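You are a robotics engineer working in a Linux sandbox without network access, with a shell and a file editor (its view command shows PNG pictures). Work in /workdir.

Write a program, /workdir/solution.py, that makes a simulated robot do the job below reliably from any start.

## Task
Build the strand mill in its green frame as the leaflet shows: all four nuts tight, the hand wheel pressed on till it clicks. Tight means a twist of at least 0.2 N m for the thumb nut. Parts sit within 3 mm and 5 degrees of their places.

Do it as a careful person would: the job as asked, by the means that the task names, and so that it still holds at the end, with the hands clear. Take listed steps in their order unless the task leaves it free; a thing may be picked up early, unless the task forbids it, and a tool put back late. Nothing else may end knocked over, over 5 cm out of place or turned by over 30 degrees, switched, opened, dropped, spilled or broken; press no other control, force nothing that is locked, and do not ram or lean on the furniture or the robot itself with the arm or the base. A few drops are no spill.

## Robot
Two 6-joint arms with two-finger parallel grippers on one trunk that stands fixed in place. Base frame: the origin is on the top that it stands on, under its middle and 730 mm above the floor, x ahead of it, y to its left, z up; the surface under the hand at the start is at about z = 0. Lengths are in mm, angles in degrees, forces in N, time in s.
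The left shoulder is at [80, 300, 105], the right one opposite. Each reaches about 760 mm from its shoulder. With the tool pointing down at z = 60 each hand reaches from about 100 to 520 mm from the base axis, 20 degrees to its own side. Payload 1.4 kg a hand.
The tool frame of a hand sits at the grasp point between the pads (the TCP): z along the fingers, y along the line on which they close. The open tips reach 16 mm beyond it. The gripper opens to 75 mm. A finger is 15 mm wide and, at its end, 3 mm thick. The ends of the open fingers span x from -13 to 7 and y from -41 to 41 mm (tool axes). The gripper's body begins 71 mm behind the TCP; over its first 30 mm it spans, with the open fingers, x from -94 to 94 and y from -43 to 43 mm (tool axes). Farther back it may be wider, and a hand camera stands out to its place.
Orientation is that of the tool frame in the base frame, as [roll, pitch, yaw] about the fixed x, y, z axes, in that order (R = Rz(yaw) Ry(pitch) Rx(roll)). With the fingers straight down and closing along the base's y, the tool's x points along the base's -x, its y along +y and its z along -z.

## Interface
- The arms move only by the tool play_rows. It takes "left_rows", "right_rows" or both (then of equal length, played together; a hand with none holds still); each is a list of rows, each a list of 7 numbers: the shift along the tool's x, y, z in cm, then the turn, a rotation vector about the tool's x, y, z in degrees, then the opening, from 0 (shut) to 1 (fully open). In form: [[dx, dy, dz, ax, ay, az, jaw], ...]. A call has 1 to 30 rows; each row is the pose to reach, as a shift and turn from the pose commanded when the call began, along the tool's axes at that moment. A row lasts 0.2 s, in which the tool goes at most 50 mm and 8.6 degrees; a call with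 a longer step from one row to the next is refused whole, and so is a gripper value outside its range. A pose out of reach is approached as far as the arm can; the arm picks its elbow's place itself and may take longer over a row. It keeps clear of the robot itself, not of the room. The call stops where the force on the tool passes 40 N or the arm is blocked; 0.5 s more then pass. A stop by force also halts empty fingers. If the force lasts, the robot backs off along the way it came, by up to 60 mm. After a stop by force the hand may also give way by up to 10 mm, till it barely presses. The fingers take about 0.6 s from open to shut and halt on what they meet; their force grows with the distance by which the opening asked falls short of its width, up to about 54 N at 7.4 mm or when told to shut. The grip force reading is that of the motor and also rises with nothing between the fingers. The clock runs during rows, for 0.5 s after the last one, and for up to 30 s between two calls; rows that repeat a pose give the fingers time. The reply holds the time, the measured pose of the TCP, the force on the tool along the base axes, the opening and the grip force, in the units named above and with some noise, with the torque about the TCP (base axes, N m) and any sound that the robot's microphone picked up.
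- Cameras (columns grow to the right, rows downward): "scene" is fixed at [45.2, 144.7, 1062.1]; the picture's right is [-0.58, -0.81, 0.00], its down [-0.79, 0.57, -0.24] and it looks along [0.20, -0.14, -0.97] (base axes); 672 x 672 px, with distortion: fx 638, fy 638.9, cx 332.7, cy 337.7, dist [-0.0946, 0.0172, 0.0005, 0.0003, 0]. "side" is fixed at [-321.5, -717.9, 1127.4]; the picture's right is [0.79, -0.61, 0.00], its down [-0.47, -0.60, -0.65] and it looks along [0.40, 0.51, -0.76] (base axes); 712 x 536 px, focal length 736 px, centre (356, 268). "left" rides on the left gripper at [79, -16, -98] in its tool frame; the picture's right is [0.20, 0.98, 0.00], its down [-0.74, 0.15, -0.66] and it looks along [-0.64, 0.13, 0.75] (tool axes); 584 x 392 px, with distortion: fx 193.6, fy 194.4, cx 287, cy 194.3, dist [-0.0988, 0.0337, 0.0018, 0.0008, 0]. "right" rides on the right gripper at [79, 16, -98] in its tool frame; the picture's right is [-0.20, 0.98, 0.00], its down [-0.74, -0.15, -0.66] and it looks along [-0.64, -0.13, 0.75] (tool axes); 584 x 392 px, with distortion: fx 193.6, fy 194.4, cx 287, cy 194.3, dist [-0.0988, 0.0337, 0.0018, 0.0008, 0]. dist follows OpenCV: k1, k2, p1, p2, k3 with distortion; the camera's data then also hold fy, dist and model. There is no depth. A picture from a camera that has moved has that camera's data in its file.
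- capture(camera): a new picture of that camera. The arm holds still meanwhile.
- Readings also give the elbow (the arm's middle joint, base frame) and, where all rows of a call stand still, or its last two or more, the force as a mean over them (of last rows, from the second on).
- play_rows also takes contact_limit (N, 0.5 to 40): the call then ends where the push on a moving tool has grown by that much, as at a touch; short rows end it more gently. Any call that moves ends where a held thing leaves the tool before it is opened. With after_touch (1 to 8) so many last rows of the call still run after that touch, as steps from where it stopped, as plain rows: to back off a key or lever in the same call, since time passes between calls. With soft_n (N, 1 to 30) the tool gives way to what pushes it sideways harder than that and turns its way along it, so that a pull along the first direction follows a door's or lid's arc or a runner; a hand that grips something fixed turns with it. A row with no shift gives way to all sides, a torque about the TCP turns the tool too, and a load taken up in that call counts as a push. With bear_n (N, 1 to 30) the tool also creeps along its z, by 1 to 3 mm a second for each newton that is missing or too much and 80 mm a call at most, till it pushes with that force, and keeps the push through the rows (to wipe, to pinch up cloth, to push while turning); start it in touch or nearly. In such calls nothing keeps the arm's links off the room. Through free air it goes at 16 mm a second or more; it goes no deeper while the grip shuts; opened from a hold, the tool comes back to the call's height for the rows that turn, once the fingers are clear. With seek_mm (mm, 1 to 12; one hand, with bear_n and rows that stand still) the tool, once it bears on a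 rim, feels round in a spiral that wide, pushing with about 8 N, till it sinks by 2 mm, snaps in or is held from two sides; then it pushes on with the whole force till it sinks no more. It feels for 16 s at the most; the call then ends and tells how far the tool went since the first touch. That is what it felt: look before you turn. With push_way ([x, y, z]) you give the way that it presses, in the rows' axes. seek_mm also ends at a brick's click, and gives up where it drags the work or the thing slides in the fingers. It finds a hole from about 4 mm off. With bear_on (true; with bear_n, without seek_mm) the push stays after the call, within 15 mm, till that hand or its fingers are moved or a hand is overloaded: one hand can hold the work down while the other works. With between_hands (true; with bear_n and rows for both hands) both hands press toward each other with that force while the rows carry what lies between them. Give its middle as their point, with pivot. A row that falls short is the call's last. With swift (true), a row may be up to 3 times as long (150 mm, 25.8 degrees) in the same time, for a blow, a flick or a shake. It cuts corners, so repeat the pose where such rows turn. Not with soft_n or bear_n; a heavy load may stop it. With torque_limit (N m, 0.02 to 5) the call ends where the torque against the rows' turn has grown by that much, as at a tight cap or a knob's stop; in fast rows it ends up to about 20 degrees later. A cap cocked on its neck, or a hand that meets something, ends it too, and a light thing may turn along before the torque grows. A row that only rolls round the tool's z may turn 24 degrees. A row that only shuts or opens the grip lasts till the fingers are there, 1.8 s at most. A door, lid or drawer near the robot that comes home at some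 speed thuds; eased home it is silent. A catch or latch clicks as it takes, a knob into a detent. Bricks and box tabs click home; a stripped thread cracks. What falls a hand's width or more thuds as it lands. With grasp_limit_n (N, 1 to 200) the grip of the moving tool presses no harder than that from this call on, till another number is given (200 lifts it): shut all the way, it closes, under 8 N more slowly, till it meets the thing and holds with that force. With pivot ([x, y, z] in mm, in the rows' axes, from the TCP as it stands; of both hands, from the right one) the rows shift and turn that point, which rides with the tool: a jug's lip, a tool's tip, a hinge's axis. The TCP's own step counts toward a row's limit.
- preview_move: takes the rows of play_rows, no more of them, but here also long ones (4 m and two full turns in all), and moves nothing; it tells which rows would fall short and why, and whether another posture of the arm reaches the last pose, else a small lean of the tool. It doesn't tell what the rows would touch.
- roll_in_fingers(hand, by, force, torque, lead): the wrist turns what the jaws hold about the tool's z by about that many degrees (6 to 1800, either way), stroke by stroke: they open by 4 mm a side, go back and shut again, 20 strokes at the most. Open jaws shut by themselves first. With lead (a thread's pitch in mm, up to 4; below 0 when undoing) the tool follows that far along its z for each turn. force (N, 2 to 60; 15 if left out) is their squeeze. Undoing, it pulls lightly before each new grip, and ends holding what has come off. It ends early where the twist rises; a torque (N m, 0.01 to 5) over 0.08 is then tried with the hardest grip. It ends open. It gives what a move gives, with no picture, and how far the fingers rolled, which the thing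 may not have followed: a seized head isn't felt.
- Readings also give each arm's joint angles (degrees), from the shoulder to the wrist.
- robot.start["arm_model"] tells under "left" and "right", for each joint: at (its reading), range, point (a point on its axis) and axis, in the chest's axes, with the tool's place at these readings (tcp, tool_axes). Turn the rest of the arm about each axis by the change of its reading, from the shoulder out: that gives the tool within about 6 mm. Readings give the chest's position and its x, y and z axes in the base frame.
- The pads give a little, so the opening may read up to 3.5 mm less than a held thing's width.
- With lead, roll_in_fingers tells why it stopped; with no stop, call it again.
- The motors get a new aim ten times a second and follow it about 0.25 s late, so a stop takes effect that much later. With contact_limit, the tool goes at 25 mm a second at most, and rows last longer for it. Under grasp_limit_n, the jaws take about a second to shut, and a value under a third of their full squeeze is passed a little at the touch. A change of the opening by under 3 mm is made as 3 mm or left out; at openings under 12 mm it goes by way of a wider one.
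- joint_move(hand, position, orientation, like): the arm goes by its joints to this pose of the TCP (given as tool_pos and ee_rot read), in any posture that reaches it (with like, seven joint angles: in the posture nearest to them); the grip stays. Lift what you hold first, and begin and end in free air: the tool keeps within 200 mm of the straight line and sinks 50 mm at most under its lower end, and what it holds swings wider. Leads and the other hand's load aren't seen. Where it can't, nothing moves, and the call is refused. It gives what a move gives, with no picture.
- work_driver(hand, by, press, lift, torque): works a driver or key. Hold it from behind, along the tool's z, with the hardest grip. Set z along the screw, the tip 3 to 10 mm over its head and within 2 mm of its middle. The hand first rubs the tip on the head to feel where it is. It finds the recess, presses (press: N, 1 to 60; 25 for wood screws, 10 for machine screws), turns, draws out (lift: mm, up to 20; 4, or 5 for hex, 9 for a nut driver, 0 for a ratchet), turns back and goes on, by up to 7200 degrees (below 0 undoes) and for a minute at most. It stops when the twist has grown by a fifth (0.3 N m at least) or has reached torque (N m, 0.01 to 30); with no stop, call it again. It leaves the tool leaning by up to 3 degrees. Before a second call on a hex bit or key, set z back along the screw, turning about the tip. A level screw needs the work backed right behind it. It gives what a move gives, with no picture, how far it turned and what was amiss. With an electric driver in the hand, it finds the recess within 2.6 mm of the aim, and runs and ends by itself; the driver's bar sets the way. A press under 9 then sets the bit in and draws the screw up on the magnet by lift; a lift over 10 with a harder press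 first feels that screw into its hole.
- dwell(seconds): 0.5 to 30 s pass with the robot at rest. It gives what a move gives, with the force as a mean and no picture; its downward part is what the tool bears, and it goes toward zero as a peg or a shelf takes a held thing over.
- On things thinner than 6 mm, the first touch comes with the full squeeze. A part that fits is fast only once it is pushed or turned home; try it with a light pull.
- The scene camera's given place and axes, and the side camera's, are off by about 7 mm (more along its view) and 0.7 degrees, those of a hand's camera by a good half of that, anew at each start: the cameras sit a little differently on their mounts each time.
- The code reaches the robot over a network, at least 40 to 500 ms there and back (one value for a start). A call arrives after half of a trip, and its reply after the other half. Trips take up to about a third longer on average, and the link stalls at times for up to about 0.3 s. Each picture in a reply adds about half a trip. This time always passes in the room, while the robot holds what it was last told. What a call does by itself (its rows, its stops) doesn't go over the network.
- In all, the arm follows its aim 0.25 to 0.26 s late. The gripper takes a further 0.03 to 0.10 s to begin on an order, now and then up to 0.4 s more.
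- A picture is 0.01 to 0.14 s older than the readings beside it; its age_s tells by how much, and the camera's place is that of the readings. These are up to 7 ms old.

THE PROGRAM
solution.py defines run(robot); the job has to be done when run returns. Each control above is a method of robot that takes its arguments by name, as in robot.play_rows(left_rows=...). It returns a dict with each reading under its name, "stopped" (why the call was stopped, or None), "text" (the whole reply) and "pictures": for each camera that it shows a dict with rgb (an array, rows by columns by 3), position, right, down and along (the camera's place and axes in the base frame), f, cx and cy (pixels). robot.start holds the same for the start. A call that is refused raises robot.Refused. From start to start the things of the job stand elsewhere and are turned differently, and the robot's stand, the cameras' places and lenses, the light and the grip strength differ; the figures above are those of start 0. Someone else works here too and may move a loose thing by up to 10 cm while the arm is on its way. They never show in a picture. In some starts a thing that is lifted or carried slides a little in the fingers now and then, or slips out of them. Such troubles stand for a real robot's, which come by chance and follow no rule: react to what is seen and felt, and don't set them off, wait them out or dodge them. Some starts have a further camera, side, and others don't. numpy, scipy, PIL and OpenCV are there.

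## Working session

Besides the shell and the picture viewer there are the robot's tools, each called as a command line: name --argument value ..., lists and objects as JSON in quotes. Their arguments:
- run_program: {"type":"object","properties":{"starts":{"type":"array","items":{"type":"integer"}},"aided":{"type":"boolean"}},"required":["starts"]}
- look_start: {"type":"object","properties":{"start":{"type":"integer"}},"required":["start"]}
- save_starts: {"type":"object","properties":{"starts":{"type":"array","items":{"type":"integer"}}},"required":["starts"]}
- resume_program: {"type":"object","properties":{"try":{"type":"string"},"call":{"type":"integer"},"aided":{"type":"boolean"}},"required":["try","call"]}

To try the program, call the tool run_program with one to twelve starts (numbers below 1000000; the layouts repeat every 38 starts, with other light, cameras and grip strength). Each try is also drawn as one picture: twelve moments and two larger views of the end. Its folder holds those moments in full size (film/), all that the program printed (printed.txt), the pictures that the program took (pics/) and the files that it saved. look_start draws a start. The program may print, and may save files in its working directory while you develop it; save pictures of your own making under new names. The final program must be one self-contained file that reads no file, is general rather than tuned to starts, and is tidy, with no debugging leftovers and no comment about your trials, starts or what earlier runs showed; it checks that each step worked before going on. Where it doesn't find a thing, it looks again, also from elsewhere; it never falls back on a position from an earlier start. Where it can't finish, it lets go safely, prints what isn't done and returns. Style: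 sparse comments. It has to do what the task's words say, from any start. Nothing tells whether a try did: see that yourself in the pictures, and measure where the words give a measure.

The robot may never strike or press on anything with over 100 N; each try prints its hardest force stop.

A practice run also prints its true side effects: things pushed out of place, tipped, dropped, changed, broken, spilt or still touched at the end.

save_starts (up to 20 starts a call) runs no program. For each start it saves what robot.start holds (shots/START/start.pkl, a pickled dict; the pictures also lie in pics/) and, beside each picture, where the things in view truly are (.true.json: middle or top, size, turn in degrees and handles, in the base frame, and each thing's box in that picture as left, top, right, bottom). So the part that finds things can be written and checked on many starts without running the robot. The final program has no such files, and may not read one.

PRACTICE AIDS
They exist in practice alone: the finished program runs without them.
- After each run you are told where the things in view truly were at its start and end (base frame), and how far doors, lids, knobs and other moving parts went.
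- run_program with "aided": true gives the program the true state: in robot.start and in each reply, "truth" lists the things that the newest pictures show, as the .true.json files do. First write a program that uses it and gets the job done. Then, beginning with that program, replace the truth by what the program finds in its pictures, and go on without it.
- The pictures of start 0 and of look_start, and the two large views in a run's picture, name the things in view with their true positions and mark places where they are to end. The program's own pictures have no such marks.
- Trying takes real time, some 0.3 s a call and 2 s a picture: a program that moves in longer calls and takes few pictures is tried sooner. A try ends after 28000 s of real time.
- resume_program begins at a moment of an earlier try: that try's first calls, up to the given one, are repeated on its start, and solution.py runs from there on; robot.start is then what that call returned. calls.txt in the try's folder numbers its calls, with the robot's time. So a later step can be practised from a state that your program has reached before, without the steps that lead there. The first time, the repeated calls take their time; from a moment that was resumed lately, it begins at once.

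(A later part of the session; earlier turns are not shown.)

```bash
cd /workdir/dev; cat plan.py
```

```text
# ---------------------------------------------------------------- choosing how to take a part

LIFT = 32.0
SKEWS = twist(np.array([(0, 0, 0, a, b, c) for a, b in ((0, 0), (11, 0), (-11, 0), (0, 11), (0, -11)) for c in (0, 15, -15)], float))


class Seat:
    """Where a part belongs. Distances count back against the way in: where the part meets the seat's mouth, where it
    is clear of the frame, from where it may slide in alone, and where it stops till it is turned or pressed."""

    def __init__(self, name, kind, T, mouth, clear, fall=0.0, stop=0.0, way=-EZ):
        self.name, self.kind, self.T, self.way = name, kind, T, way
        self.mouth, self.clear, self.fall, self.stop = mouth, clear, fall, stop
        self.part, self.done = None, False

    def out(self, T, distance):
        return shifted(T, -self.way * distance)


def seats():
    """The leaflet's steps in order, each a list of places to fill."""
    towers = (("left", TOWER_Y), ("right", -TOWER_Y))
    return [
        [Seat(f"lower {n} brass block", BRASS, pose((0, y, 58.3)), 83, 99, 24) for n, y in towers],
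        [Seat("steel roller", STEEL, pose((0, 0, 71)), 15, 86, 6)],
        [Seat(f"{n} spacer block", SPACER, pose((0, y, 86.8)), 57, 73, 12) for n, y in towers],
        [Seat("red roller", RED, pose((0, 0, 102)), 15, 56, 3)],
        [Seat(f"upper {n} brass block", BRASS, pose((0, y, 115.3), rot(OVER)), 26, 42, 9) for n, y in towers],
        [Seat(f"{n} clamp bar", BAR, pose((0, y, 132.3)), 19, 33, 6) for n, y in towers],
        [Seat(f"{m} {n} thumb nut", NUT, pose((x, y, 144.3)), 11, 27, stop=5.7)
         for m, x in (("back", STUD_X), ("front", -STUD_X)) for n, y in towers],
        [Seat("hand wheel", WHEEL, pose((0, SHAFT_END - 9.5, 71), rot((90, 0, 0))), 15, 31, stop=2, way=EY)],
        [Seat("strand guide", GUIDE, pose((POCKET_X, 0, 57)), 16, 31, 6)]]


def tightness(room):
    return np.where(room > 1.2, np.maximum(8 - room, 0) ** 2 / 7, np.inf)


def opening(width):
    return min(75.0, width + 16)


class Ends:
    """The grasps of a part at one end of a move: costs by posture at once, and by room as they are asked for."""

    def __init__(self, arm, room, kind, T, seat=None, held=False, skews=SKEWS[:1]):
        self.arm, self.room, self.kind, self.seat = arm, room, kind, seat
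        self.grasps, self.widths, self.extra = (inv(arm.grip)[None], [arm.width], 0) if held else (
            kind.grasps, kind.widths, kind.costs)
        self.same = np.tile(kind.same, (len(skews), 1, 1))
        self.poses = pose(T[:3, 3]) @ np.repeat(skews, len(kind.same), 0) @ pose(R=T[:3, :3]) @ self.same
        self.tools = self.poses[:, None] @ self.grasps
        down, ahead = -self.tools[..., 2, 2], -self.tools[..., 2, 0]
        self.costs = np.where(down > 0.2, (np.degrees(np.arccos(np.clip(down, -1, 1))) / 28) ** 2, np.inf)
        if seat and seat.kind is WHEEL:
            wrist = levers(arm.solve(self.tools, rough=True), seat.way @ arm.foot[:3, :3])[..., 3:]
            self.costs = self.costs / 4 + (norm(wrist, axis=-1) / 0.06) ** 2
        self.costs += 8 * ramp(ahead, -0.1, -0.7) + np.repeat(norm(untwist(skews), axis=1), len(kind.same))[:, None]
        self.cramp = own_room(inv(arm.foot) @ self.tools)
        self.costs += np.where(self.cramp > 2, 14 * ramp(self.cramp, 40, 0), np.inf)
        for snag in arm.snags:
            near = norm(self.tools[..., :3, 3] - snag[:3, 3], axis=-1) < 25
            self.costs += 12 * near * ramp((self.tools[..., :3, :3] * snag[:3, :3]).sum((-1, -2)), 2.7, 3)
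        way, marks = (seat.way, (0, seat.mouth + 4, seat.clear)) if seat else (-EZ, (0, LIFT))
        tools = self.tools[down > 0.2]
        self.costs[down > 0.2] += np.max([posture_cost(arm.solve(shifted(tools, -way * d), rough=True)) for d in marks], 0)
        self.checked, self.falls = np.zeros(self.costs.shape, bool), np.zeros(self.costs.shape)

    def check(self, k, g):
        T, width, seat = self.tools[k, g], self.widths[g], self.seat
        self.checked[k, g] = True
        if not seat:
            tools = np.array([shifted(T, EZ * z) for z in (1.5, 15, LIFT)])
            self.costs[k, g] += tightness(self.room.clearance(self.arm, tools, opening(width) - 4, enough=1.2).min())
            self.costs[k, g] += 20 * ramp(self.room.distance(SIGHT_LINE, tools).min(), 4, -1)
            if self.costs[k, g] < np.inf and self.cramp[k, g] < 40 and not self.arm.may_reach(shifted(T, -3 * EZ)):
                self.costs[self.cramp < self.cramp[k, g] + 1] += 3
                self.costs[k, g] = np.inf
            return
        heights = np.r_[np.arange(0, seat.fall + 1, 3), np.linspace(seat.fall, seat.clear, 5)[1:]]
        tools = np.array([seat.out(T, d) for d in heights])
        enough = np.where(heights >= seat.fall, 1.2, -np.inf)
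        rooms = np.minimum.accumulate(self.room.clearance(self.arm, tools, width + 6, enough=enough)[::-1])[::-1]
        costs = (tightness(rooms) + heights / 3)[heights <= seat.fall]
        self.costs[k, g] += costs.min()
        self.falls[k, g] = heights[costs.argmin()]


class Move:
    """The cheapest grasp that suits both ends; grasp is the hand's pose in the part, T the part's at the far end."""

    def __init__(self, part=None, pick=None, put=None, budget=np.inf):
        self.cost, self.part = np.inf, part
        ends = [end for end in (put, pick) if end]
        while ends:
            total = sum(end.costs.min(0) for end in ends) + put.extra
            g = total.argmin()
            if not total[g] < budget:
                break
            ways = [end.costs[:, g].argmin() for end in ends]
            unchecked = [(end, k) for end, k in zip(ends, ways) if not end.checked[k, g]]
            if unchecked:
                unchecked[0][0].check(unchecked[0][1], g)
                continue
            same = pick.same[ways[1]] if pick else np.eye(4)
            self.cost, self.arm, self.seat, self.width = total[g], put.arm, put.seat, put.widths[g]
            self.grip, self.T, self.fall = inv(same @ put.grasps[g]), put.poses[ways[0]] @ inv(same), put.falls[ways[0], g]
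            self.grasp = inv(part.T) @ pick.tools[ways[1], g] if pick else None
            break

    def __lt__(self, other):
        return self.cost < other.cost


class Planner(Bench):
    def stations(self, part, arms, count=4):
        """Free places on the table that suit these arms."""
        spots = carry(self.arms[0].origin @ inv(self.arms[0].base), np.mgrid[130:431:25, -400:401:25, 12:13].reshape(3, -1).T)
        items = [(FRAME, np.eye(4))] + self.things([part]) + self.robot_items(parked=True)
        items += [(LEAFLET, self.leaflet)] * (self.leaflet is not None)
        free = np.min([hull(solids).distance(carry(inv(T), spots)[:, None], 200) for solids, T in items], 0)
        free -= min(45, norm(part.kind.corners, axis=1).max())
        cost = np.where(free > 14, (np.maximum(70 - free, 0) / 25) ** 2, np.inf) + 6 * ramp(norm(spots, axis=1), 190, 110)
        cost += sum(((norm(spots[:, :2] - arm.foot[:2, 3], axis=1) - 290) / 70) ** 2 for arm in arms)
        chosen = []
        for k in np.argsort(cost)[:np.isfinite(cost).sum()]:
            if len(chosen) < count and all(norm(spots[k] - p) > 60 for p in chosen):
                chosen.append(spots[k])
        return chosen

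    def direct(self, parts, empty, arms):
        """The best move of one of the parts straight into one of the empty seats."""
        best = Move()
        for part, arm in itertools.product(parts, arms):
            room = self.room(arm, [part])
            pick = None if arm.part else Ends(arm, room, part.kind, part.T)
            for seat in empty:
                best = min(best, Move(part, pick, Ends(arm, room, part.kind, seat.T, seat, not pick), best.cost))
        return best

    def relay(self, part, empty, budget=np.inf, onward=True, skews=SKEWS[:1]):
        """The best move to a place on the table from which the part can go on to a seat (or at least lies anew)."""
        kind, best = part.kind, Move()
        rooms = {arm: self.room(arm, [part]) for arm in self.arms}
        firsts = [arm for arm in self.arms if arm.part is part] or self.arms
        picks = {arm: None if arm.part else Ends(arm, rooms[arm], kind, part.T, skews=skews) for arm in firsts}
        puts = {arm: [Ends(arm, rooms[arm], kind, seat.T, seat) for seat in empty] for arm in self.arms if onward}
        options = []
        for first, second in itertools.product(firsts, self.arms):
            if picks[first] and not np.isfinite(picks[first].costs).any():
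                continue
            for spot, rest in itertools.product(self.stations(part, {first, second}), kind.rests):
                turned = np.abs((part.T @ kind.same)[:, 2, :3] @ rest[2, :3] - 1).min() > 0.3
                for yaw in kind.yaws(rest, 30):
                    T = flat(*spot[:2], 0, yaw) @ rest
                    if rooms[first].distance(kind.solids, shifted(T, EZ * 10)[None], False)[0] < 9:
                        continue
                    down = Ends(first, rooms[first], kind, T, held=not picks[first])
                    up = down if second is first and picks[first] else Ends(second, rooms[second], kind, T)
                    bound = (down.costs.min(0) + (picks[first].costs.min(0) if picks[first] else 0) + down.extra).min()
                    extra = 30.0 * (turned if onward else not turned)
                    rest_bound = min((up.costs.min(0) + put.costs.min(0) + up.extra).min() for put in puts[second]) if onward else 0
                    options.append((bound + rest_bound + extra, rest_bound + extra, extra, first, second, down, up))
        for bound, later, extra, first, second, down, up in sorted(options, key=lambda o: o[0]):
            if not bound < min(budget, best.cost) - 1:
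                break
            move = Move(part, picks[first], down, min(budget, best.cost) - later)
            if move.cost < np.inf:
                move.cost += extra
                if onward:
                    move.cost += min(Move(part, up, put, min(budget, best.cost) - move.cost) for put in puts[second]).cost
                best = min(best, move)
        return best

    def plan(self, parts, empty):
        best = self.direct(parts, empty, [arm for arm in self.arms if arm.part] or self.arms)
        for limit, onward, skews in ((24, True, SKEWS[:1]), (50, True, SKEWS), (999, False, SKEWS)):
            for part in parts:
                if best.cost > limit:
                    move = self.relay(part, empty, best.cost - 12, onward, skews)
                    move.cost += 12
                    best = min(best, move)
        return best
```

```bash
cd /workdir/dev; cat job.py
```

```text
# ---------------------------------------------------------------- taking a part and setting it in

TIGHT, NUT_OPENING = 0.2, 38.0


class Handler(Planner):
    def locate(self, arm, part, shot, reach=14):
        """Fits a loose part near where it is thought to be."""
        solids, view = part.kind.solids, inv(shot.T)
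        if part.holder:
            self.locate_holder(arm, part.holder, shot, reach)
        others = arm.in_view() + self.around(shot, [part])
        start = None if part.holder or part.kind.paint == "steel" else cover(shot, solids, view @ part.T, reach)[2]
        doubt = table_doubt(part.T, *(2, 2) * bool(part.holder), loose=6 * part.askew)
        before = arm.tool  #D
        fit = arm.sight(shot, solids, part.T, others, (4, 3, 2, 2), doubt, start, 0.17 if part.kind.paint == "steel" else 0.3)
        print('  locate %s %.2f a%.2f n%.0f s%.1f' % (part.kind.name, fit.score, fit.agree, fit.count, fit.surprise), fit.good, self.robot.n, untwist(inv(part.T) @ fit.place)[[0, 1, 5]], untwist(inv(before) @ arm.tool))  #D
        NOTE('locate', shot, fit)  #D
        if fit.good:
            part.T = fit.place
        return fit.good

    def locate_holder(self, arm, holder, shot, reach):
        T, parts = self.holders[holder], [p for p in self.parts if p.holder is holder]
        solids = holder.solids + [s for p in parts for s in placed(p.kind.solids, inv(T) @ p.T)]
        start = cover(shot, solids, inv(shot.T) @ T, reach)[2] if reach > 14 else None
        fit = arm.sight(shot, solids, T, arm.in_view(), (7, 5, 3, 2, 2), table_doubt(T, reach / 4, 1, 0), start, 0.25)
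        print('  holder %.2f a%.2f n%.0f s%.1f' % (fit.score, fit.agree, fit.count, fit.surprise), fit.good, untwist(inv(T) @ fit.place)[[0, 1, 5]])  #D
        NOTE('holder', shot, fit)  #D
        if fit.good:
            self.holders[holder] = fit.place
            for part in parts:
                part.T = fit.place @ inv(T) @ part.T

    def recognise(self, part, shots, fits):
        """Makes out what a loose part is and how it lies; fits are those of the earlier shots."""
        shot, point = shots[-1], part.T[:3, 3]
        new = self.make_out(shot, part.kind, point, 22, part.astray, [part])
        if not part.astray and not (new and new[0].score > (0.2 if part.kind.paint == "steel" else 0.5)):
            part.astray = True
            new = self.make_out(shot, part.kind, point, 22, True, [part])
        same = settle_on(shot, part.kind.solids, part.T, (8, 6, 4, 3, 2), self.around(shot, [part]), ASKEW if part.askew else 1.0)
        for fit in new[:4] + [weigh(shot, same, part.kind, 0.6)]:
            fit.tried = {shot: fit}
            fits.append(fit)
        for fit, other in itertools.product(fits, shots):
            if other not in fit.tried:
                again = settle_on(other, fit.kind.solids, fit.place, (4, 3, 2), self.around(other, [part]), ASKEW if fit.askew else 1.0)
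                fit.tried[other] = weigh(other, again, fit.kind, fit.odds * (max(fit.kind.apart(fit.place, again.place)) < 12))
        fits.sort(key=lambda fit: -sum(f.merit for f in fit.tried.values()))
        print('  recognise', self.robot.n, [(f.kind.name[:5] + '*' * f.askew, ' '.join('%.2f/%.0f' % (g.score, g.merit) for g in f.tried.values()), '%.1f' % f.place[2, 2]) for f in fits[:3]])  #D
        if not any(plausible(f, True) or f.score > 0.35 for f in fits[0].tried.values()):
            return False
        best = fits[0].tried[shot]
        part.kind, part.T, part.askew = best.kind, best.place, best.askew
        self.parts = [p for p in self.parts if p is part or p.state != "loose" or norm(p.T[:3, 3] - part.T[:3, 3]) > 15]
        return len(shots) > part.astray

    def inspect(self, arm, part):
        """Looks at a part and its neighbours from near by; a part that is not there is forgotten."""
        shots, fits = [], []
        for shot in self.views(arm, part.T[:3, 3], 190, 3):
            shots.append(shot)
            if (part.holder or self.recognise(part, shots, fits)) and self.locate(arm, part, shot, 25 if part.holder else 4):
                part.seen_by, part.sure = arm, True
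                self.lost_at = self.lost_at if self.missing() or not part.astray else None
                return self.review(shot)
        self.forget(part)
        for shot in shots:
            self.review(shot)

    def see_grip(self, arm, shot, slid=False):
        """Fits the held part; a free fit is believed only where it is clearly the better one."""
        solids, T = arm.part.kind.solids, inv(arm.lens) @ arm.grip
        others = arm.in_view(False) + self.around(shot)
        axes = adjoint(inv(arm.grip))
        fit = Fit(shot, [(solids, T)] + others, 0, axes @ np.diag([1, 0.2, 1, 0.2, 0.3, 0.2]), (3, 2, 2))
        free = Fit(shot, [(solids, T)] + others, 0, axes @ np.diag([5, 0.3, 5, 0.6, 10, 0.6]), (9, 6, 4, 3, 2, 2))
        print('  grip %.2f n%.0f s%.1f' % (fit.score, fit.count, fit.surprise), self.robot.n, untwist(arm.lens @ fit.T @ inv(arm.grip)), 'free %.2f n%.0f' % (free.score, free.count), untwist(arm.lens @ free.T @ inv(arm.grip)))  #D
        if free.count > 1.3 * fit.count + 5 or slid and free.count > fit.count:
            fit = free
            say('slid', arm.part.kind.name, self.robot.n, untwist(arm.lens @ free.T @ inv(arm.grip)))  #D
        NOTE('grip', shot, fit)  #D
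        arm.grip = arm.lens @ fit.T
        return fit.score > 0.25

    def pick(self, move):
        arm, part = move.arm, move.part
        part.seen_by, arm.trying = None, part.T @ move.grasp
        self.use(arm)
        self.travel(arm, shifted(part.T @ move.grasp, EZ * LIFT), opening(move.width))
        for height, within, reach in ((LIFT, 0, 14), (20, 1.5, 5), (0, 1.0, 3)):
            if within and norm(arm.reach(shifted(part.T @ move.grasp, EZ * height), within)[:3]) > 4:
                raise Trouble(f"the {arm.name} hand does not get to the {part.kind.name}")
            if not self.locate(arm, part, self.hide(arm.look(), arm), reach):
                raise Trouble(f"the {part.kind.name} is not where it was")
        arm.set_jaw(0, 3, grasp_limit_n=200)
        print('  gap', arm.gap, move.width, arm.reply[arm.name + '_finger_force'])  #D
        if not -4.5 < arm.gap - move.width < 2:
            part.astray = not part.holder
            raise Trouble(f"the fingers did not get hold of the {part.kind.name}")
        grip = inv(arm.tool) @ part.T
        across = move.grip[1, :3]
        skew = np.degrees(np.cross(grip[:3, :3] @ across, EY))
        arm.grip = pose((grip[0, 3], move.grip[1, 3], grip[2, 3]), rot(skew) @ grip[:3, :3])
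        arm.part, arm.width, arm.trying = part, move.width, None
        part.state, part.holder, part.astray, part.askew = "held", None, False, False
        arm.slide(shifted(arm.tool, EZ * LIFT))
        self.see_grip(arm, arm.look(), norm(skew) > 6)

    def let_go(self, arm, width, state):
        part = arm.part
        arm.set_jaw(min(75, width), 3)
        part.T, part.state, arm.part, arm.trying = arm.tool @ arm.grip, state, None, None

    def set_down(self, move):
        arm, part = move.arm, move.part
        self.travel(arm, shifted(move.T, EZ * LIFT) @ inv(arm.grip))
        self.see_grip(arm, arm.look())
        arm.reach(shifted(move.T, EZ * 8) @ inv(arm.grip), 1.5)
        for height in range(3, -14, -2):
            arm.slide(shifted(move.T, EZ * height) @ inv(arm.grip), 4)
            if (arm.tool @ arm.grip)[2, 3] - move.T[2, 3] - height > 2.5:
                break
        arm.slide(shifted(move.T, EZ * (height + 1.5)) @ inv(arm.grip), 4)
        say('set down', part.kind.name, move.T[:2, 3], height, self.robot.n)  #D
        self.let_go(arm, arm.width + 4, "loose")
        arm.set_jaw(opening(arm.width))
        part.T = move.T
        arm.slide(shifted(arm.tool, EZ * LIFT))

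    def hover(self, move, height, within):
        """Holds the part so far out from its seat, and looks at both, till they are in line."""
        arm, goal = move.arm, move.seat.out(move.T, height)
        for _ in range(4):
            miss = arm.reach(goal @ inv(arm.grip), within)
            shot = self.hide(arm.look(), arm)
            seen = self.sight_frame(arm, shot), self.see_grip(arm, shot)
            if not all(seen): say('unsure over', move.seat.name, seen, self.robot.n)  #D
            off = untwist(inv(goal) @ arm.tool @ arm.grip)
            print('  hover', height, miss, '->', untwist(pose(-goal[:3, 3]) @ arm.tool @ arm.grip @ inv(goal) @ pose(goal[:3, 3])))  #D
            if np.abs(off).max() < 2.5 * within:
                return
            if norm(off[3:]) > 4 and self.with_grip(move).cost == np.inf:
                raise Trouble(f"the {arm.part.kind.name} has slid too far in the fingers")

    def with_grip(self, move):
        """The rest of a move, given how the part lies in the hand."""
        arm = move.arm
        return Move(move.part, None, Ends(arm, self.room(arm), move.part.kind, move.T, move.seat, True))

    def press(self, arm, seat, T, height, pace=4):
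        """Asks for the held part to come so near its seat; gives how far it trails."""
        goal = seat.out(T, height)
        arm.slide(goal @ inv(arm.grip), pace)
        lag = goal[:3, 3] - (arm.tool @ arm.grip)[:3, 3]
        print('  press %.1f' % height, 'lag', lag, 'force', arm.force, self.robot.n)  #D
        return lag

    def feel_in(self, arm, seat, T):
        """Pecks at the seat's mouth, always at the likeliest place left, till the part goes in; gives the seat as felt."""
        spots = np.mgrid[-5:5.1:0.5, -5:5.1:0.5].reshape(2, -1).T @ (EX, np.cross(seat.way, EX))
        chance, offset = np.exp(-(norm(spots, axis=1) / 2.2) ** 2), np.zeros(3)
        for _ in range(18):
            for height in seat.mouth - np.arange(1.5, 12, 2.5):
                lag = self.press(arm, seat, shifted(T, offset), height)
                behind = lag @ seat.way
                met = offset - lag + seat.way * behind
                if seat.mouth - height - behind > (3.3 if seat.kind is NUT else 6):
                    return shifted(T, met)
                if behind > 2.5:
                    break
            chance *= 1 - 0.9 * np.exp(-(norm(spots - met, axis=1) / 1.2) ** 2)
            offset = spots[chance.argmax()]
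            say('peck', seat.name, met, '%.1f' % (height + behind - seat.mouth), self.robot.n)  #D
            arm.reach(seat.out(shifted(T, offset), seat.mouth + 2.5) @ inv(arm.grip), 0.6, 3)
        raise Trouble(f"the {seat.name} does not go in")

    def approach(self, move):
        """Brings the part to its seat and into the mouth; gives the seat as felt."""
        arm, seat = move.arm, move.seat
        arm.trying = move.T @ inv(arm.grip)
        self.travel(arm, seat.out(move.T, seat.clear) @ inv(arm.grip), way=seat.way)
        self.hover(move, seat.clear, 1.5)
        if seat.clear > seat.mouth + 30:
            self.hover(move, seat.clear - 10, 1.0)
        self.hover(move, seat.mouth + 5, 0.7)
        arm.sounds.clear()
        felt = self.feel_in(arm, seat, move.T)
        print(seat.name, arm.name, 'felt', felt[:3, 3] - move.T[:3, 3], self.robot.n)  #D
        return felt

    def leave_in(self, move, width, distance):
        """Lets go of a part in its seat and draws the hand back."""
        arm, seat = move.arm, move.seat
        self.let_go(arm, width, "placed")
        seat.part, move.part.T = move.part, seat.out(move.T, seat.stop)
        arm.slide(seat.out(arm.tool, distance))

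    def insert(self, move):
        arm, seat = move.arm, move.seat
        felt, low = self.approach(move), move.fall or -2
        for height in np.linspace(seat.mouth - 10, low, int(np.ceil((seat.mouth - 10 - low) / 8)) + 1)[1:]:
            behind = self.press(arm, seat, felt, height, 8) @ seat.way
            if behind > 3:
                height += behind
                self.press(arm, seat, felt, height - 1)
                if height > seat.fall + 6:
                    raise Trouble(f"the {seat.name} jams on its way in")
                break
        self.leave_in(move, arm.width + 6, seat.clear - max(low, 0))
        self.confirm(arm, seat)
        seat.done = True

    def confirm(self, arm, seat):
        """Makes sure, from where the hand is or else from other sides, that the part is where it should be by now."""
        part = seat.part
        for shot in itertools.chain([self.hide(arm.look(), arm)], self.views(arm, part.T[:3, 3], 190, 2)):
            self.sight_frame(arm, shot)
            doubt = adjoint(pose(R=part.T[:3, :3].T)) @ np.diag([*(0.5 + 3 * np.abs(seat.way)), 0.5, 0.5, 0.5])
            scene = [(part.kind.solids, inv(shot.T) @ part.T)] + arm.in_view() + self.around(shot, [part])
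            fit = Fit(shot, scene, 0, doubt, (5, 3, 2, 2))
            off = (shot.T @ fit.T)[:3, 3] - part.T[:3, 3]
            print('  check', seat.name, '%.2f a%.2f n%.0f' % (fit.score, fit.agree, fit.count), off, self.robot.n)  #D
            NOTE('check', shot, fit)  #D
            if fit.score > 0.25 and fit.count > 10 and -3 < off @ seat.way < 4 + seat.stop:
                return
            say('doubt', seat.name, '%.2f n%.0f' % (fit.score, fit.count), off, self.robot.n)  #D
        seat.part, part.state, part.astray, part.askew = None, "loose", True, True
        raise Trouble(f"the {seat.name} is not in its place")

    # ------------------------------------------------------------ the nuts

    def stroke(self, arm, seat):
        """The longest clockwise turn of the hand round a stud, as a row of poses."""
        room, centre = self.room(arm, [seat.part]), seat.T[:3, 3] + EZ * 5
        bearing = np.degrees(np.arctan2(*(centre - arm.foot[:3, 3])[1::-1]))
        options = []
        for forward in range(0, 46, 5):
            tools = np.array([pose(centre, lean(bearing + swing, forward)) @ pose(EZ * (PAD - TIP))
                              for swing in np.arange(120, -121, -7.5)])
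            fine = leeway(arm.solve(tools, rough=True)) > 9
            for z in (0, 20):
                fine &= room.clearance(arm, shifted(tools, EZ * z), NUT_OPENING) > 1.5
            for good, run in itertools.groupby(range(len(tools)), fine.__getitem__):
                run = list(run)
                spare = max(0, len(run) - 19) // 2
                if good:
                    options.append((min(len(run), 19) - forward / 8, tools[run[spare:spare + 19]]))
        return max(options, key=lambda option: option[0], default=(0, []))[1]

    def tighten(self, seat):
        """Runs a nut down its stud, stroke by stroke, till the wrist feels well over the twist asked for."""
        arm, tools = max(((arm, self.stroke(arm, seat)) for arm in self.arms),
                         key=lambda option: len(option[1]) + 6 * (not option[0].is_parked()))
        if len(tools) < 5:
            raise Trouble(f"there is no room to turn the {seat.name}")
        self.use(arm)
        print('stroke', seat.name, arm.name, len(tools), 'lean %.0f' % np.degrees(np.arccos(-tools[0][2, 2])))  #D
        self.travel(arm, shifted(tools[0], EZ * 20), NUT_OPENING)
        self.confirm(arm, seat)
        self.travel(arm, shifted(tools[0], EZ * 20), NUT_OPENING)
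        arm.reach(tools[0], 1.0)
        idle, twists, snug = [0.0], [0.0], False
        for count in range(9 * 48 // (len(tools) - 1)):
            arm.set_jaw(0, grasp_limit_n=32)
            if not 21 < arm.gap < 28:
                raise Trouble(f"the fingers missed the {seat.name}")
            qs, at = arm.solve(shifted(tools, -EZ)) + arm.trim, 0
            if not snug:
                snug = arm.follow(qs, torque_limit=0.2) or arm.torque[2] - np.median(idle) > 0.2
                at = norm(qs - arm.q, axis=1).argmin()
                idle += [arm.torque[2]] * (not snug)
                print('  stroke', count, at, arm.gap, arm.force, arm.torque, (arm.tool @ pose(EZ * 10))[:3, 3] - seat.T[:3, 3], self.robot.n)  #D
            while snug and at + 1 < len(qs):
                at += 1
                arm.follow(qs[at:at + 1])
                twists.append(arm.torque[2] - np.median(idle))
                print('  twist', at, arm.gap, arm.force, arm.torque, (arm.tool @ pose(EZ * 10))[:3, 3] - seat.T[:3, 3], self.robot.n)  #D
                if min(twists[-2:]) > 2 * TIGHT:
                    print('tight after', count, 'strokes', np.array(twists[-5:]), 'idle %.2f' % np.median(idle), self.robot.n)  #D
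                    arm.set_jaw(NUT_OPENING)
                    arm.slide(shifted(arm.tool, EZ * 30))
                    seat.part.T = seat.T
                    self.confirm(arm, seat)
                    seat.done = True
                    return
            snug = snug and (twists[-1] > 0.15 or len(twists) < 4)
            if count == 0:
                self.sight_frame(arm, self.hide(arm.look(), arm))
            arm.set_jaw(NUT_OPENING)
            arm.follow(arm.solve(tools[at::-1]) + arm.trim)
        raise Trouble(f"the {seat.name} does not get tight")

    def set_nut(self, move):
        felt = self.approach(move)
        for height in (3.5, 5.5):
            self.press(move.arm, move.seat, felt, height)
        self.leave_in(move, NUT_OPENING, 20)

    # ------------------------------------------------------------ the wheel

    def press_on(self, move):
        """Slides the wheel on, then pushes along the shaft, harder and harder, till it clicks."""
        arm, seat = move.arm, move.seat

        def clicked():
            return any("snap" in sound or "click" in sound for sound in arm.sounds)

        felt = self.approach(move)
        for height in range(4, -9, -2):
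            if self.press(arm, seat, felt, height) @ seat.way > 2.5 or clicked():
                break
        q = arm.solve(shifted(arm.tool, seat.way))
        for push in np.arange(3, 36, 2.5):
            if clicked() or norm(arm.force) > 35:
                break
            arm.follow([q + arm.trim + levers(q, seat.way @ arm.foot[:3, :3]) * push / STIFFNESS], 6)
            print('  push', push, arm.force, arm.torque, (arm.tool @ arm.grip)[:3, 3] - move.T[:3, 3], arm.sounds, self.robot.n)  #D
        print('wheel', arm.sounds, arm.force, 'push', push, (arm.tool @ arm.grip)[:3, 3] - move.T[:3, 3])  #D
        arm.follow([arm.q + arm.trim], 6)
        if not clicked():
            raise Trouble("the hand wheel does not click")
        self.leave_in(move, opening(arm.width), seat.clear)
        seat.part.T, seat.done = move.T, True


# ---------------------------------------------------------------- the job

class Job(Handler):
    def __init__(self, robot):
        super().__init__(robot)
        self.steps, self.sought = seats(), []

    def loose(self):
        return [p for p in self.parts if p.state == "loose" and p.kind is self.empty[0].kind]

    def look_for_parts(self):
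        if self.missing() != self.sought or not self.loose():
            self.search(lambda: not self.missing())
            self.sought = self.missing()
        if not self.loose():
            self.fallen.add(self.empty[0].kind)
            self.mirages, self.lost_at = [], None
            raise Trouble(f"no {self.empty[0].kind.name} is to be seen")

    def adopt(self, part):
        """Counts a part that has dropped into its seat as set in."""
        for seat in self.empty:
            T = seat.out(seat.T, seat.stop)
            distance, angle = part.kind.apart(part.T, T)
            if seat.kind is part.kind is not WHEEL and distance < 4.5 and angle < 12:
                part.T, part.state, seat.part = T, "placed", part
                say('adopted', seat.name, distance, angle)  #D

    def fetch(self):
        """Takes one step toward holding a part for an empty seat; gives the move once it is held."""
        self.look_for_parts()
        for part in self.parts:
            if part.state == "loose" and part.astray and not part.seen_by:
                self.inspect(self.nearest_arm(part.T[:3, 3]), part)
                return self.adopt(part) if part.seen_by else None
        move = self.plan(self.loose(), self.empty)
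        seen = [p for p in self.loose() if p.seen_by]
        if seen and move.part not in seen:
            other = self.plan(seen, self.empty)
            move = other if other.cost < move.cost + 6 else move
        if move.cost == np.inf:
            for part in self.loose():
                part.seen_by, part.astray = None, not part.holder
            raise Trouble(f"there is no way to take a {self.empty[0].kind.name}")
        print('plan', move.part.kind.name, move.part.T[:3, 3], move.arm.name, move.seat and move.seat.name, '%.0f' % move.cost, move.fall)  #D
        if move.part.seen_by is not move.arm:
            return self.inspect(move.arm, move.part)
        self.pick(move)
        return self.with_grip(move)

    def advance(self, step):
        """Does the next thing that a step of the leaflet needs."""
        self.empty = [seat for seat in step if not seat.part]
        for seat in step:
            if seat.part and not seat.done:
                if seat.kind is NUT:
                    return self.tighten(seat)
                self.confirm(self.nearest_arm(seat.T[:3, 3]), seat)
                seat.done = True
                return
        move = None if self.held() else self.fetch()
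        if not self.held():
            return
        if move is None:
            move = self.relay(self.held(), self.empty)
        if move.cost == np.inf:
            move = self.plan([self.held()], self.empty)
        if move.cost == np.inf:
            raise Trouble("there is no way to put down what the hand holds")
        {NUT: self.set_nut, WHEEL: self.press_on}.get(move.part.kind, self.insert)(move) if move.seat else self.set_down(move)

    def held(self):
        return next((arm.part for arm in self.arms if arm.part), None)

    def recover(self):
        """Frees the hands after a trouble, and notes what was lost or did not work."""
        for arm in self.arms:
            if arm.part and not arm.holds():
                arm.part.T = arm.tool @ arm.grip
                self.forget(arm.part)
                arm.part, self.sought = None, []
            elif arm.trying is not None:
                arm.snags.append(arm.trying)
            arm.trying = None
            if not arm.part and arm.jaw == 0 and arm.gap > 2:
                arm.set_jaw(min(75, arm.gap + 12))
            arm.back_out()

    def build(self):
        for step in self.steps:
            troubles, shaken = 0, False
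            for _ in range(60):
                if all(seat.done for seat in step):
                    break
                try:
                    if shaken:
                        self.recover()
                    shaken = False
                    self.advance(step)
                except Trouble as trouble:
                    say('TROUBLE', self.robot.n, str(trouble)[:90])  #D
                    troubles, shaken = troubles + 1, True
                    if troubles > 10:
                        raise trouble
                if not shaken and not self.held():  #D
                    mark(self, 'done')  #D
            else:
                raise Trouble(f"the {step[0].kind.name} takes too many tries")

    def stand_down(self):
        """Puts down what a hand holds and folds the arms away."""
        for _ in range(3):
            with contextlib.suppress(Trouble):
                self.recover()
                if self.held():
                    move = self.relay(self.held(), [], onward=False)
                    if move.cost < np.inf:
                        self.set_down(move)
                return self.use(None)


def run(robot):
    job = Job(robot)
    try:
        job.survey()
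        job.build()
    except Trouble as trouble:
        print("Gave up:", trouble)
    job.stand_down()
    undone = [seat.name for step in job.steps for seat in step if not seat.done]
    print("Not done: " + ", ".join(undone) if undone else "The strand mill is built.")
```

```bash
cd /workdir/dev; cat harness.py build.py x1.py dbg.py tr.py show.py v1.py lib.py
```

```text
# ================================================================ DEV HARNESS
import pickle, io, time, traceback, base64, zlib
np.set_printoptions(precision=2, suppress=True, linewidth=200)
LOG, NOTES = [], []
INJECT = []


def _named():
    out = {}
    for n, v in globals().items():
        if isinstance(v, (Kind, type)) and getattr(v, '__module__', None) == Kind.__module__ or n in ('FRAME', 'CRADLE', 'RACK', 'STAND', 'LEAFLET'):
            out[n] = v
        if isinstance(v, Kind):
            out[n + '.solids'] = v.solids
    for k, h in enumerate(HOLDERS):
        out['H%d' % k] = h
    return out


def freeze(obj):
    names = {id(v): n for n, v in _named().items()}
    class P(pickle.Pickler):
        def persistent_id(s, o):
            if isinstance(o, Logged): return 'robot'
            if isinstance(o, Shot) and o is not getattr(obj, 'overhead', None): return 'none'
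            if isinstance(o, Shot): return ('shot', cv2.imencode('.jpg', np.uint8(np.clip(o.rgb * 128, 0, 255)), [cv2.IMWRITE_JPEG_QUALITY, 93])[1], np.packbits(o.hidden), {k: v for k, v in o.__dict__.items() if k in ('T', 'focal', 'centre', 'dist', 'size')})
            return names.get(id(o))
    f = io.BytesIO(); P(f).dump(obj); return zlib.compress(f.getvalue(), 1)


def thaw(data, robot=None):
    names = _named(); names['robot'] = robot; names['none'] = None
    class U(pickle.Unpickler):
        def persistent_load(s, n):
            if isinstance(n, str): return names[n]
            o = Shot.__new__(Shot); o.__dict__.update(n[3]); o.rgb = np.float32(cv2.imdecode(n[1], -1)) / 128
            o.hidden = np.unpackbits(n[2])[:o.rgb[..., 0].size].reshape(o.rgb.shape[:2]) > 0
            return o
    return U(io.BytesIO(zlib.decompress(data) if data[:1] == b'x' else data)).load()


class Logged:
    def __init__(s, robot, first=0):
        s.r, s.start, s.Refused, s.n = robot, robot.start, robot.Refused, first
        LOG.append((first, 'start', {}, s.slim(robot.start)))

    def slim(s, r):
        r = dict(r)
        r['pictures'] = {c: dict(p, rgb=cv2.imencode('.png', np.asarray(p['rgb']))[1]) for c, p in r['pictures'].items()}
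        return r

    def inject(s, k):
        key = [a for a in k if a.endswith('_rows')][0]
        rows = np.array(k[key])
        if rows[-1, 6] > 0 or 'torque_limit' in k or np.abs(rows[:, :6]).max() < 0.8: return
        if INJECT[0] >= len(rows):
            INJECT[0] -= len(rows); return
        at = INJECT.pop(0); keep = INJECT[:]; INJECT.clear()
        gap = [l[3] for l in LOG if key[:-5] + '_finger_gap' in l[3]][-1][key[:-5] + '_finger_gap']
        rows = np.vstack([rows, [rows[-1]] * 3])[:min(at + 3, 27)]; at = len(rows) - 3
        rows[at:, 6] = min(1, (gap + 9) / 75)
        rows = np.vstack([rows, [rows[-1]] * 3])
        s.play_rows(**{key: rows.tolist()})
        r = s.play_rows(**{key: [[0] * 7] * 3})
        say('injected slip', s.n, 'gap', r[key[:-5] + '_finger_gap'], r[key[:-5] + '_tool_pos'])
        INJECT[:] = keep
        return dict(r, stopped='injected: the held thing left the tool')

    def __getattr__(s, name):
        def call(**k):
            if name == 'play_rows' and INJECT:
                r = s.inject(k)
                if r: return r
            s.n += 1
            r = getattr(s.r, name)(**k)
            LOG.append((s.n, name, k, s.slim(r)))
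            if r.get('stopped'): (print if 'torque_limit' in k else say)('!stopped', s.n, r['stopped'][:100])
            if r.get('heard'): say('!sound', s.n, r['heard'])
            return r
        return call


CHECK = {}


def mark(job, tag):
    CHECK[job.robot.n] = tag, freeze(job)
    print('#', job.robot.n, tag, 't=%.0f' % max(a.reply['time_s'] for a in job.arms))


def NOTE(tag, shot, fit):
    o = fit.outline
    if len(o.points) and hasattr(o, 'trust'):
        NOTES.append((getattr(shot, 'n', LOG[-1][0]), tag, shot.pixels(carry(fit.T, o.points)).astype(np.float32), o.trust.astype(np.float16), o.miss(shot, fit.T).astype(np.float16), fit.T))


def TRUE(job, arm, name, near, shoot=True):
    """true pose of the named thing nearest to a mill point, in mill axes"""
    if shoot: arm.look()
    ts = LOG[-1][3].get('truth') or []
    for r in [LOG[-1][3]] + [l[3] for l in LOG]:
        for t in r.get('truth') or []:
            if 'frame' in t['name']: job.__dict__.setdefault('_frame', t)
    best = None
    F = job.__dict__.get('_F')
    if F is None: return None
    for t in ts:
        if name in t['name']:
            p = carry(inv(F), t['centre'])
            if best is None or norm(p - near) < norm(best[0] - near): best = p, t['yaw'], t['tilt'], {k: v for k, v in t.items() if k not in ('name', 'centre', 'size', 'yaw', 'tilt', 'foot_top_z', 'box')}
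    return best


_run = globals().get('run')


_print = print
OUT = io.StringIO()


def print(*a, **k):
    _print(*a, **k, file=OUT if QUIET else None)


QUIET = False


def say(*a):
    print('>>', *a)
    if QUIET: _print(*a)


def run(robot):
    global QUIET
    QUIET = True
    t0 = time.process_time()
    robot = Logged(robot, RESUME[0] if RESUME else 0)
    try:
        if RESUME:
            job = thaw(zlib.decompress(base64.b64decode(RESUME[1])), robot)
            experiment(job)
        elif 'experiment' in globals():
            experiment(Job(robot))
        else:
            _run(robot)
    except Exception:
        print(traceback.format_exc()); say(robot.n, traceback.format_exc()[-260:])
    say('calls', robot.n, 'cpu %.0f' % (time.process_time() - t0))
    open('out.txt', 'w').write(OUT.getvalue())
    pickle.dump((LOG, NOTES, CHECK), open('log.pkl', 'wb'))
"""build.py [final] [exp.py] [run start call]"""
import sys,re,pickle,glob,base64,zlib
MODS=['geo','see','parts','chain','room','find','arm','bench','plan','job']
a=sys.argv[1:]
src=''.join(open(f'/workdir/dev/{m}.py').read() for m in MODS)
if a[:1]==['final']:
    src='\n'.join(l for l in src.split('\n') if not l.rstrip().endswith('#D'))
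else:
    src+=open('/workdir/dev/harness.py').read()
    if a and a[0].endswith('.py'): src+='\n'+open(a.pop(0)).read()
    res=None
    if a:
        run,st,call=a
        ck=pickle.load(open(glob.glob(f'/workdir/runs/{int(run):03d}_start{st}*/log.pkl')[0],'rb'))[2][int(call)]
        print('resume at',ck[0]);res=(int(call),base64.b64encode(zlib.compress(ck[1])).decode())
    src+=f'\nRESUME = {res!r}\n'
compile(src,'s','exec');open('/workdir/solution.py','w').write(src);print(src.count('\n'),'lines')
def experiment(job):
    try:
        if not RESUME:
            job.survey()
            mark(job,'surveyed')
        job.build()
    except Trouble as t:
        say('GAVE UP',t)
    finally:
        say('done',sum(s.done for st in job.steps for s in st),'of 16')
    job.stand_down()
import pickle,glob,json,sys,time
from mont import mont,label
np.set_printoptions(precision=2,suppress=True,linewidth=200)
class Run:
    def __init__(s,run,st=''):
        s.dir=sorted(glob.glob(f'/workdir/runs/{int(run):03d}_start{st}' if st!='' else f'/workdir/runs/{int(run):03d}_*')+glob.glob(f'/workdir/runs/{int(run):03d}_start{st}_*'))[0]
        log,s.notes,s.check=pickle.load(open(s.dir+'/log.pkl','rb'))
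        s.log={n:(name,k,r) for n,name,k,r in log}
    def pic(s,n,cam=None):
        ps=s.log[n][2]['pictures'];p=ps[cam] if cam else list(ps.values())[0]
        return dict(p,rgb=cv2.imdecode(p['rgb'],cv2.IMREAD_UNCHANGED))
    def pics(s,a=1,b=1e9): return [n for n,(name,k,r) in s.log.items() if r['pictures'] and a<=n<=b]
    def job(s,n): return thaw(s.check[n][1])
    def draw(s,n,sc=1,crop=None,tags=None,centre=None,dots=True):
        im=cv2.resize(s.pic(n)['rgb'][...,::-1],None,fx=sc,fy=sc,interpolation=cv2.INTER_CUBIC);allp=[];names=[]
        last={}
        for m,tag,uv,tr,ms,T in s.notes:
            if m==n and (tags is None or any(t in tag for t in tags)): last[tag]=uv,tr,ms
        for tag,(uv,tr,ms) in last.items():
            if 'frame' not in tag or len(last)==1: allp.append(uv)
            names.append(tag)
            for p,t,m in zip((uv+.5)*sc-.5,tr,ms):
                col=(255,0,0) if t<.03 else (0,0,255) if abs(m)>1 else (0,255,255)
                if dots:cv2.circle(im,tuple(int(x) for x in p*16),9,col,-1,cv2.LINE_AA,4)
        if crop:
            w,h=(crop,crop) if np.isscalar(crop) else crop
            if centre is not None:c=np.array(centre)*sc
            elif allp:p=np.vstack(allp);c=(p.min(0)+p.max(0))/2*sc
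            else:c=np.array(im.shape[1::-1])/2
            x=int(np.clip(c[0]-w//2,0,max(0,im.shape[1]-w)));y=int(np.clip(c[1]-h//2,0,max(0,im.shape[0]-h)))
            im=im[y:y+h,x:x+w]
        return label(im,f'{n} '+','.join(names))
def readT(r,h):
    return pose(r[h+'_tool_pos'],Rotation.from_euler('xyz',r[h+'_ee_rot'],degrees=True).as_matrix())
def draw(shot,raw,items,sc=2,crop=None,tag=''):
    im=cv2.resize(raw[...,::-1],None,fx=sc,fy=sc,interpolation=cv2.INTER_CUBIC)
    allp=[]
    for o,T in items:
        uv=shot.pixels(carry(T,o.points));allp.append(uv)
        tr=getattr(o,'trust',np.ones(len(uv)));ms=o.miss(shot,T) if hasattr(o,'found') else 0*tr
        for p,t,m in zip((uv+.5)*sc-.5,tr,ms):
            col=(255,0,0) if t<.03 else (0,0,255) if abs(m)>1 else (0,255,255)
            cv2.circle(im,tuple(int(x) for x in p*16),10,col,-1,cv2.LINE_AA,4)
    if crop:
        p=np.vstack(allp);c=((p.min(0)+p.max(0))/2*sc).astype(int) if len(p) else shot.size*sc//2
        x=int(np.clip(c[0]-crop//2,0,max(0,im.shape[1]-crop)));y=int(np.clip(c[1]-crop//2,0,max(0,im.shape[0]-crop)))
        im=im[y:y+crop,x:x+crop]
    return label(im,tag)
"""tr.py run start a b : trace of calls"""
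exec(open('/workdir/dev/lib.py').read())
run,st,a,b=map(int,sys.argv[1:5]);R=Run(run,st)
for m in range(a,b+1):
    nm,k,x=R.log[m];h=[q[:-5] for q in k if q.endswith('_rows')]
    if h and h[0]+'_tool_pos' in x:
        h=h[0];print(m,nm[:4],h[0],len(k[h+'_rows']),x[h+'_tool_pos'],x[h+'_ee_rot'],x[h+'_finger_gap'],x[h+'_ft_force'],np.round(x[h+'_joint angles']),(x['stopped'] or '')[:30],*[v for q,v in x.items() if 'out of reach' in q])
    else:print(m,nm,k if nm!='preview_move' else x['text'][:150].replace('\n',' '))
"""show.py run start cols scale crop(WxH|0) n1 n2 | a-b ... [raw]"""
exec(open('/workdir/dev/lib.py').read())
a=sys.argv[1:];raw='raw' in a
if raw:a.remove('raw')
R=Run(a[0],a[1]);ns=[]
for x in a[5:]:
    ns+=R.pics(*map(int,x.split('-'))) if '-' in x else [int(x)]
crop=None if a[4]=='0' else tuple(map(int,a[4].split('x'))) if 'x' in a[4] else int(a[4])
mont([R.draw(n,float(a[3]),crop,dots=not raw) for n in ns],int(a[2]));print(ns)
"""v1.py run start call(checkpoint) picture : draw the job's model on a picture"""
exec(open('/workdir/dev/lib.py').read())
def model_on(R,ck,n,sc=1.0):
    j=R.job(max(c for c in R.check if c<=ck));shot=Shot(R.pic(n));cam=list(R.log[n][2]['pictures'])[0]
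    if cam=='scene':shot.T=j.overhead.T
    else:
        arm=[a for a in j.arms if a.name==cam][0];arm.moved_to(shot.T@inv(arm.listed_lens));shot.T=arm.tool@arm.lens
    im=cv2.resize(R.pic(n)['rgb'][...,::-1],None,fx=sc,fy=sc,interpolation=cv2.INTER_CUBIC).copy()
    for solids,T in [(FRAME[:1],np.eye(4))]+j.things()+[(LEAFLET,j.leaflet)]*(j.leaflet is not None):
        p=carry(inv(shot.T)@T,wire(solids,3));p=p[p[:,2]>10]
        for q in (shot.pixels(p)+.5)*sc-.5:cv2.circle(im,tuple(int(x) for x in q*16),6,(255,0,255),-1,cv2.LINE_AA,4)
    return label(im,str(n))
if __name__=='__main__':
    R=Run(*sys.argv[1:3]);mont([model_on(R,int(sys.argv[3]),int(n),1.15) for n in sys.argv[4:]],2)
for _f in ['geo','see','parts','chain','room','find','arm','bench','plan','job','harness','dbg']:
    exec(compile(open(f'/workdir/dev/{_f}.py').read(),_f,'exec'))
```

```bash
cd /workdir/runs; ls 025_start3; grep -n '>>' 025_start3/out.txt | cut -c1-150 | head -60; cd ../dev; python3 tr.py 25 3 275 310 | cut -c1-260
```

```text
calls.txt
film
film.png
log.pkl
out.txt
pics
printed.txt
solution.py
228:>> !stopped 276 stopped in row 9 (right hand): the force on the tool passed its limit at 40 N (the readings are from
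229:>> TROUBLE 276 the right arm stopped in row 9 (right hand): the force on the tool passed its limit at 40 
247:>> !stopped 319 stopped in row 10 (right hand): the force on the tool passed its limit at 40 N (the readings are fro
248:>> TROUBLE 319 the right arm stopped in row 10 (right hand): the force on the tool passed its limit at 40
263:>> !stopped 362 stopped in row 9 (right hand): the force on the tool passed its limit at 40 N (the readings are from
264:>> TROUBLE 362 the right arm stopped in row 9 (right hand): the force on the tool passed its limit at 40 
277:>> !stopped 405 stopped in row 10 (right hand): the force on the tool passed its limit at 40 N (the readings are fro
278:>> TROUBLE 405 the right arm stopped in row 10 (right hand): the force on the tool passed its limit at 40
293:>> !stopped 448 stopped in row 9 (right hand): the force on the tool passed its limit at 40 N (the readings are from
294:>> TROUBLE 448 the right arm stopped in row 9 (right hand): the force on the tool passed its limit at 40 
310:>> !stopped 491 stopped in row 9 (right hand): the force on the tool passed its limit at 40 N (the readings are from
311:>> TROUBLE 491 the right arm stopped in row 9 (right hand): the force on the tool passed its limit at 40 
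325:>> !stopped 534 stopped in row 9 (right hand): the force on the tool passed its limit at 40 N (the readings are from
326:>> TROUBLE 534 the right arm stopped in row 9 (right hand): the force on the tool passed its limit at 40 
340:>> !stopped 577 stopped in row 9 (right hand): the force on the tool passed its limit at 40 N (the readings are from
341:>> TROUBLE 577 the right arm stopped in row 9 (right hand): the force on the tool passed its limit at 40 
357:>> !stopped 621 stopped in row 10 (right hand): the force on the tool passed its limit at 40 N (the readings are fro
358:>> TROUBLE 621 the right arm stopped in row 10 (right hand): the force on the tool passed its limit at 40
374:>> !stopped 664 stopped in row 9 (right hand): the force on the tool passed its limit at 40 N (the readings are from
375:>> TROUBLE 664 the right arm stopped in row 9 (right hand): the force on the tool passed its limit at 40 
390:>> !stopped 707 stopped in row 10 (right hand): the force on the tool passed its limit at 40 N (the readings are fro
391:>> TROUBLE 707 the right arm stopped in row 10 (right hand): the force on the tool passed its limit at 40
392:>> GAVE UP the right arm stopped in row 10 (right hand): the force on the tool passed its limit at 40 N (the readings are from after the stop); th
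393:>> done 6 of 16
394:>> calls 708 cpu 55
275 play l 22 [152.3, 475.8, 331.2] [177.1, 53.9, -121.6] 75.0 [-0.8, 0.6, 2.2] [-62. -36.   0.  91.  71.  90.  -2.] 
276 play r 15 [309.6, -422.6, 236.1] [178.3, 23.8, 161.4] 75.0 [-1.5, 0.3, -2.2] [-28.  -6.   0.  84.  78.  85.  -9.] stopped in row 9 (right hand):
277 play r 9 [147.2, -446.4, 304.4] [176.6, 43.5, 113.9] 75.0 [0.7, 0.7, -1.9] [-59. -35.   0.  91.  81.  91.   5.] 
278 capture {'camera': 'scene'}
279 play l 8 [28.1, 486.9, 321.7] [-179.9, 49.7, -80.4] 75.0 [-1.1, -0.5, -0.9] [-100.  -35.    0.   90.   75.   90.   -0.] 
280 play r 8 [28.6, -481.2, 320.0] [179.5, 49.5, 79.1] 75.0 [1.7, 0.8, 0.4] [-99. -36.   0.  90.  76.  91.   1.] 
281 capture {'camera': 'scene'}
282 play l 13 [235.1, 362.3, 320.3] [179.7, 49.3, -160.3] 75.0 [0.3, -0.1, -0.5] [-19. -35.   0.  90.  76.  91.   0.] 
283 play r 13 [239.0, -363.0, 320.3] [-179.1, 49.5, 160.8] 75.0 [-0.3, -1.0, 2.1] [-18. -35.   0.  90.  75.  92.   1.] 
284 capture {'camera': 'scene'}
285 play r 8 [147.0, -446.0, 305.0] [176.5, 43.8, 113.6] 75.0 [1.7, 0.8, -1.8] [-59. -35.   0.  91.  81.  92.   5.] 
286 play l 9 [308.2, 296.1, 150.2] [178.9, 14.0, 178.0] 75.0 [-1.4, 0.1, -1.1] [  2.  -8.   0. 106.  68.  91.  -0.] 
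287 capture {'camera': 'left'}
288 play l 9 [256.0, 454.9, 150.8] [178.5, 14.3, -143.0] 75.0 [-0.3, -0.1, 0.5] [-37.  -8.   0. 106.  68.  91.  -0.] 
289 capture {'camera': 'left'}
290 play l 14 [247.8, 138.9, 149.3] [179.1, 14.1, 138.3] 75.0 [1.0, -0.8, 1.2] [ 41.  -8.   0. 106.  68.  91.  -0.] 
291 capture {'camera': 'left'}
292 play l 19 [112.1, 543.7, 151.1] [178.9, 14.7, -102.8] 75.0 [0.7, 2.0, 0.4] [-77.  -9.   0. 106.  68.  91.   0.] 
293 capture {'camera': 'left'}
294 play l 24 [77.2, 54.4, 147.4] [179.3, 14.4, 93.0] 75.0 [0.6, -0.5, 0.4] [ 86.  -9.   0. 107.  68.  90.  -0.] 
295 capture {'camera': 'left'}
296 play l 23 [152.2, 477.0, 332.2] [176.6, 54.1, -122.5] 75.0 [-0.2, 0.2, -0.9] [-62. -36.   0.  91.  71.  90.  -3.] 
297 play r 16 [249.8, -324.8, 136.3] [173.6, 16.4, -144.5] 75.0 [-0.4, 0.2, 1.1] [-12. -17.   0. 116.  75.  74. -48.] 
298 capture {'camera': 'right'}
299 play r 12 [213.0, -403.3, 135.5] [178.7, 13.5, 138.2] 75.0 [-0.5, 1.5, -0.5] [-35. -22.   0. 119.  70.  90.   6.] 
300 capture {'camera': 'right'}
301 play r 17 [191.7, -175.7, 131.6] [178.0, 13.0, -143.1] 75.0 [0.0, -0.1, 0.8] [ 42. -23.   0. 120.  69.  89.   4.] 
302 capture {'camera': 'right'}
303 play r 22 [112.9, -474.9, 135.1] [178.7, 14.6, 97.4] 75.0 [1.6, -0.9, 2.0] [-74. -24.   0. 120.  69.  91.   8.] 
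304 capture {'camera': 'right'}
305 play r 30 [85.3, -124.9, 129.7] [175.0, 14.6, -79.4] 75.0 [-1.5, -0.9, -1.7] [ 78. -23.   0. 121.  70.  80. -23.] 
306 capture {'camera': 'right'}
307 play r 25 [145.8, -445.4, 303.4] [176.3, 43.4, 113.6] 75.0 [0.2, 0.6, -1.3] [-60. -36.   0.  91.  81.  91.   5.] 
308 play l 15 [463.1, 295.4, 148.6] [178.5, 24.4, 177.7] 75.0 [-3.7, 0.6, -2.0] [ 1. 16.  0. 82. 58. 91. -1.] 
309 capture {'camera': 'left'}
310 play l 9 [415.0, 496.0, 149.2] [178.2, 24.5, -153.0] 75.0 [-0.7, 0.0, -0.8] [-28.  16.   0.  81.  58.  91.  -1.] 
```

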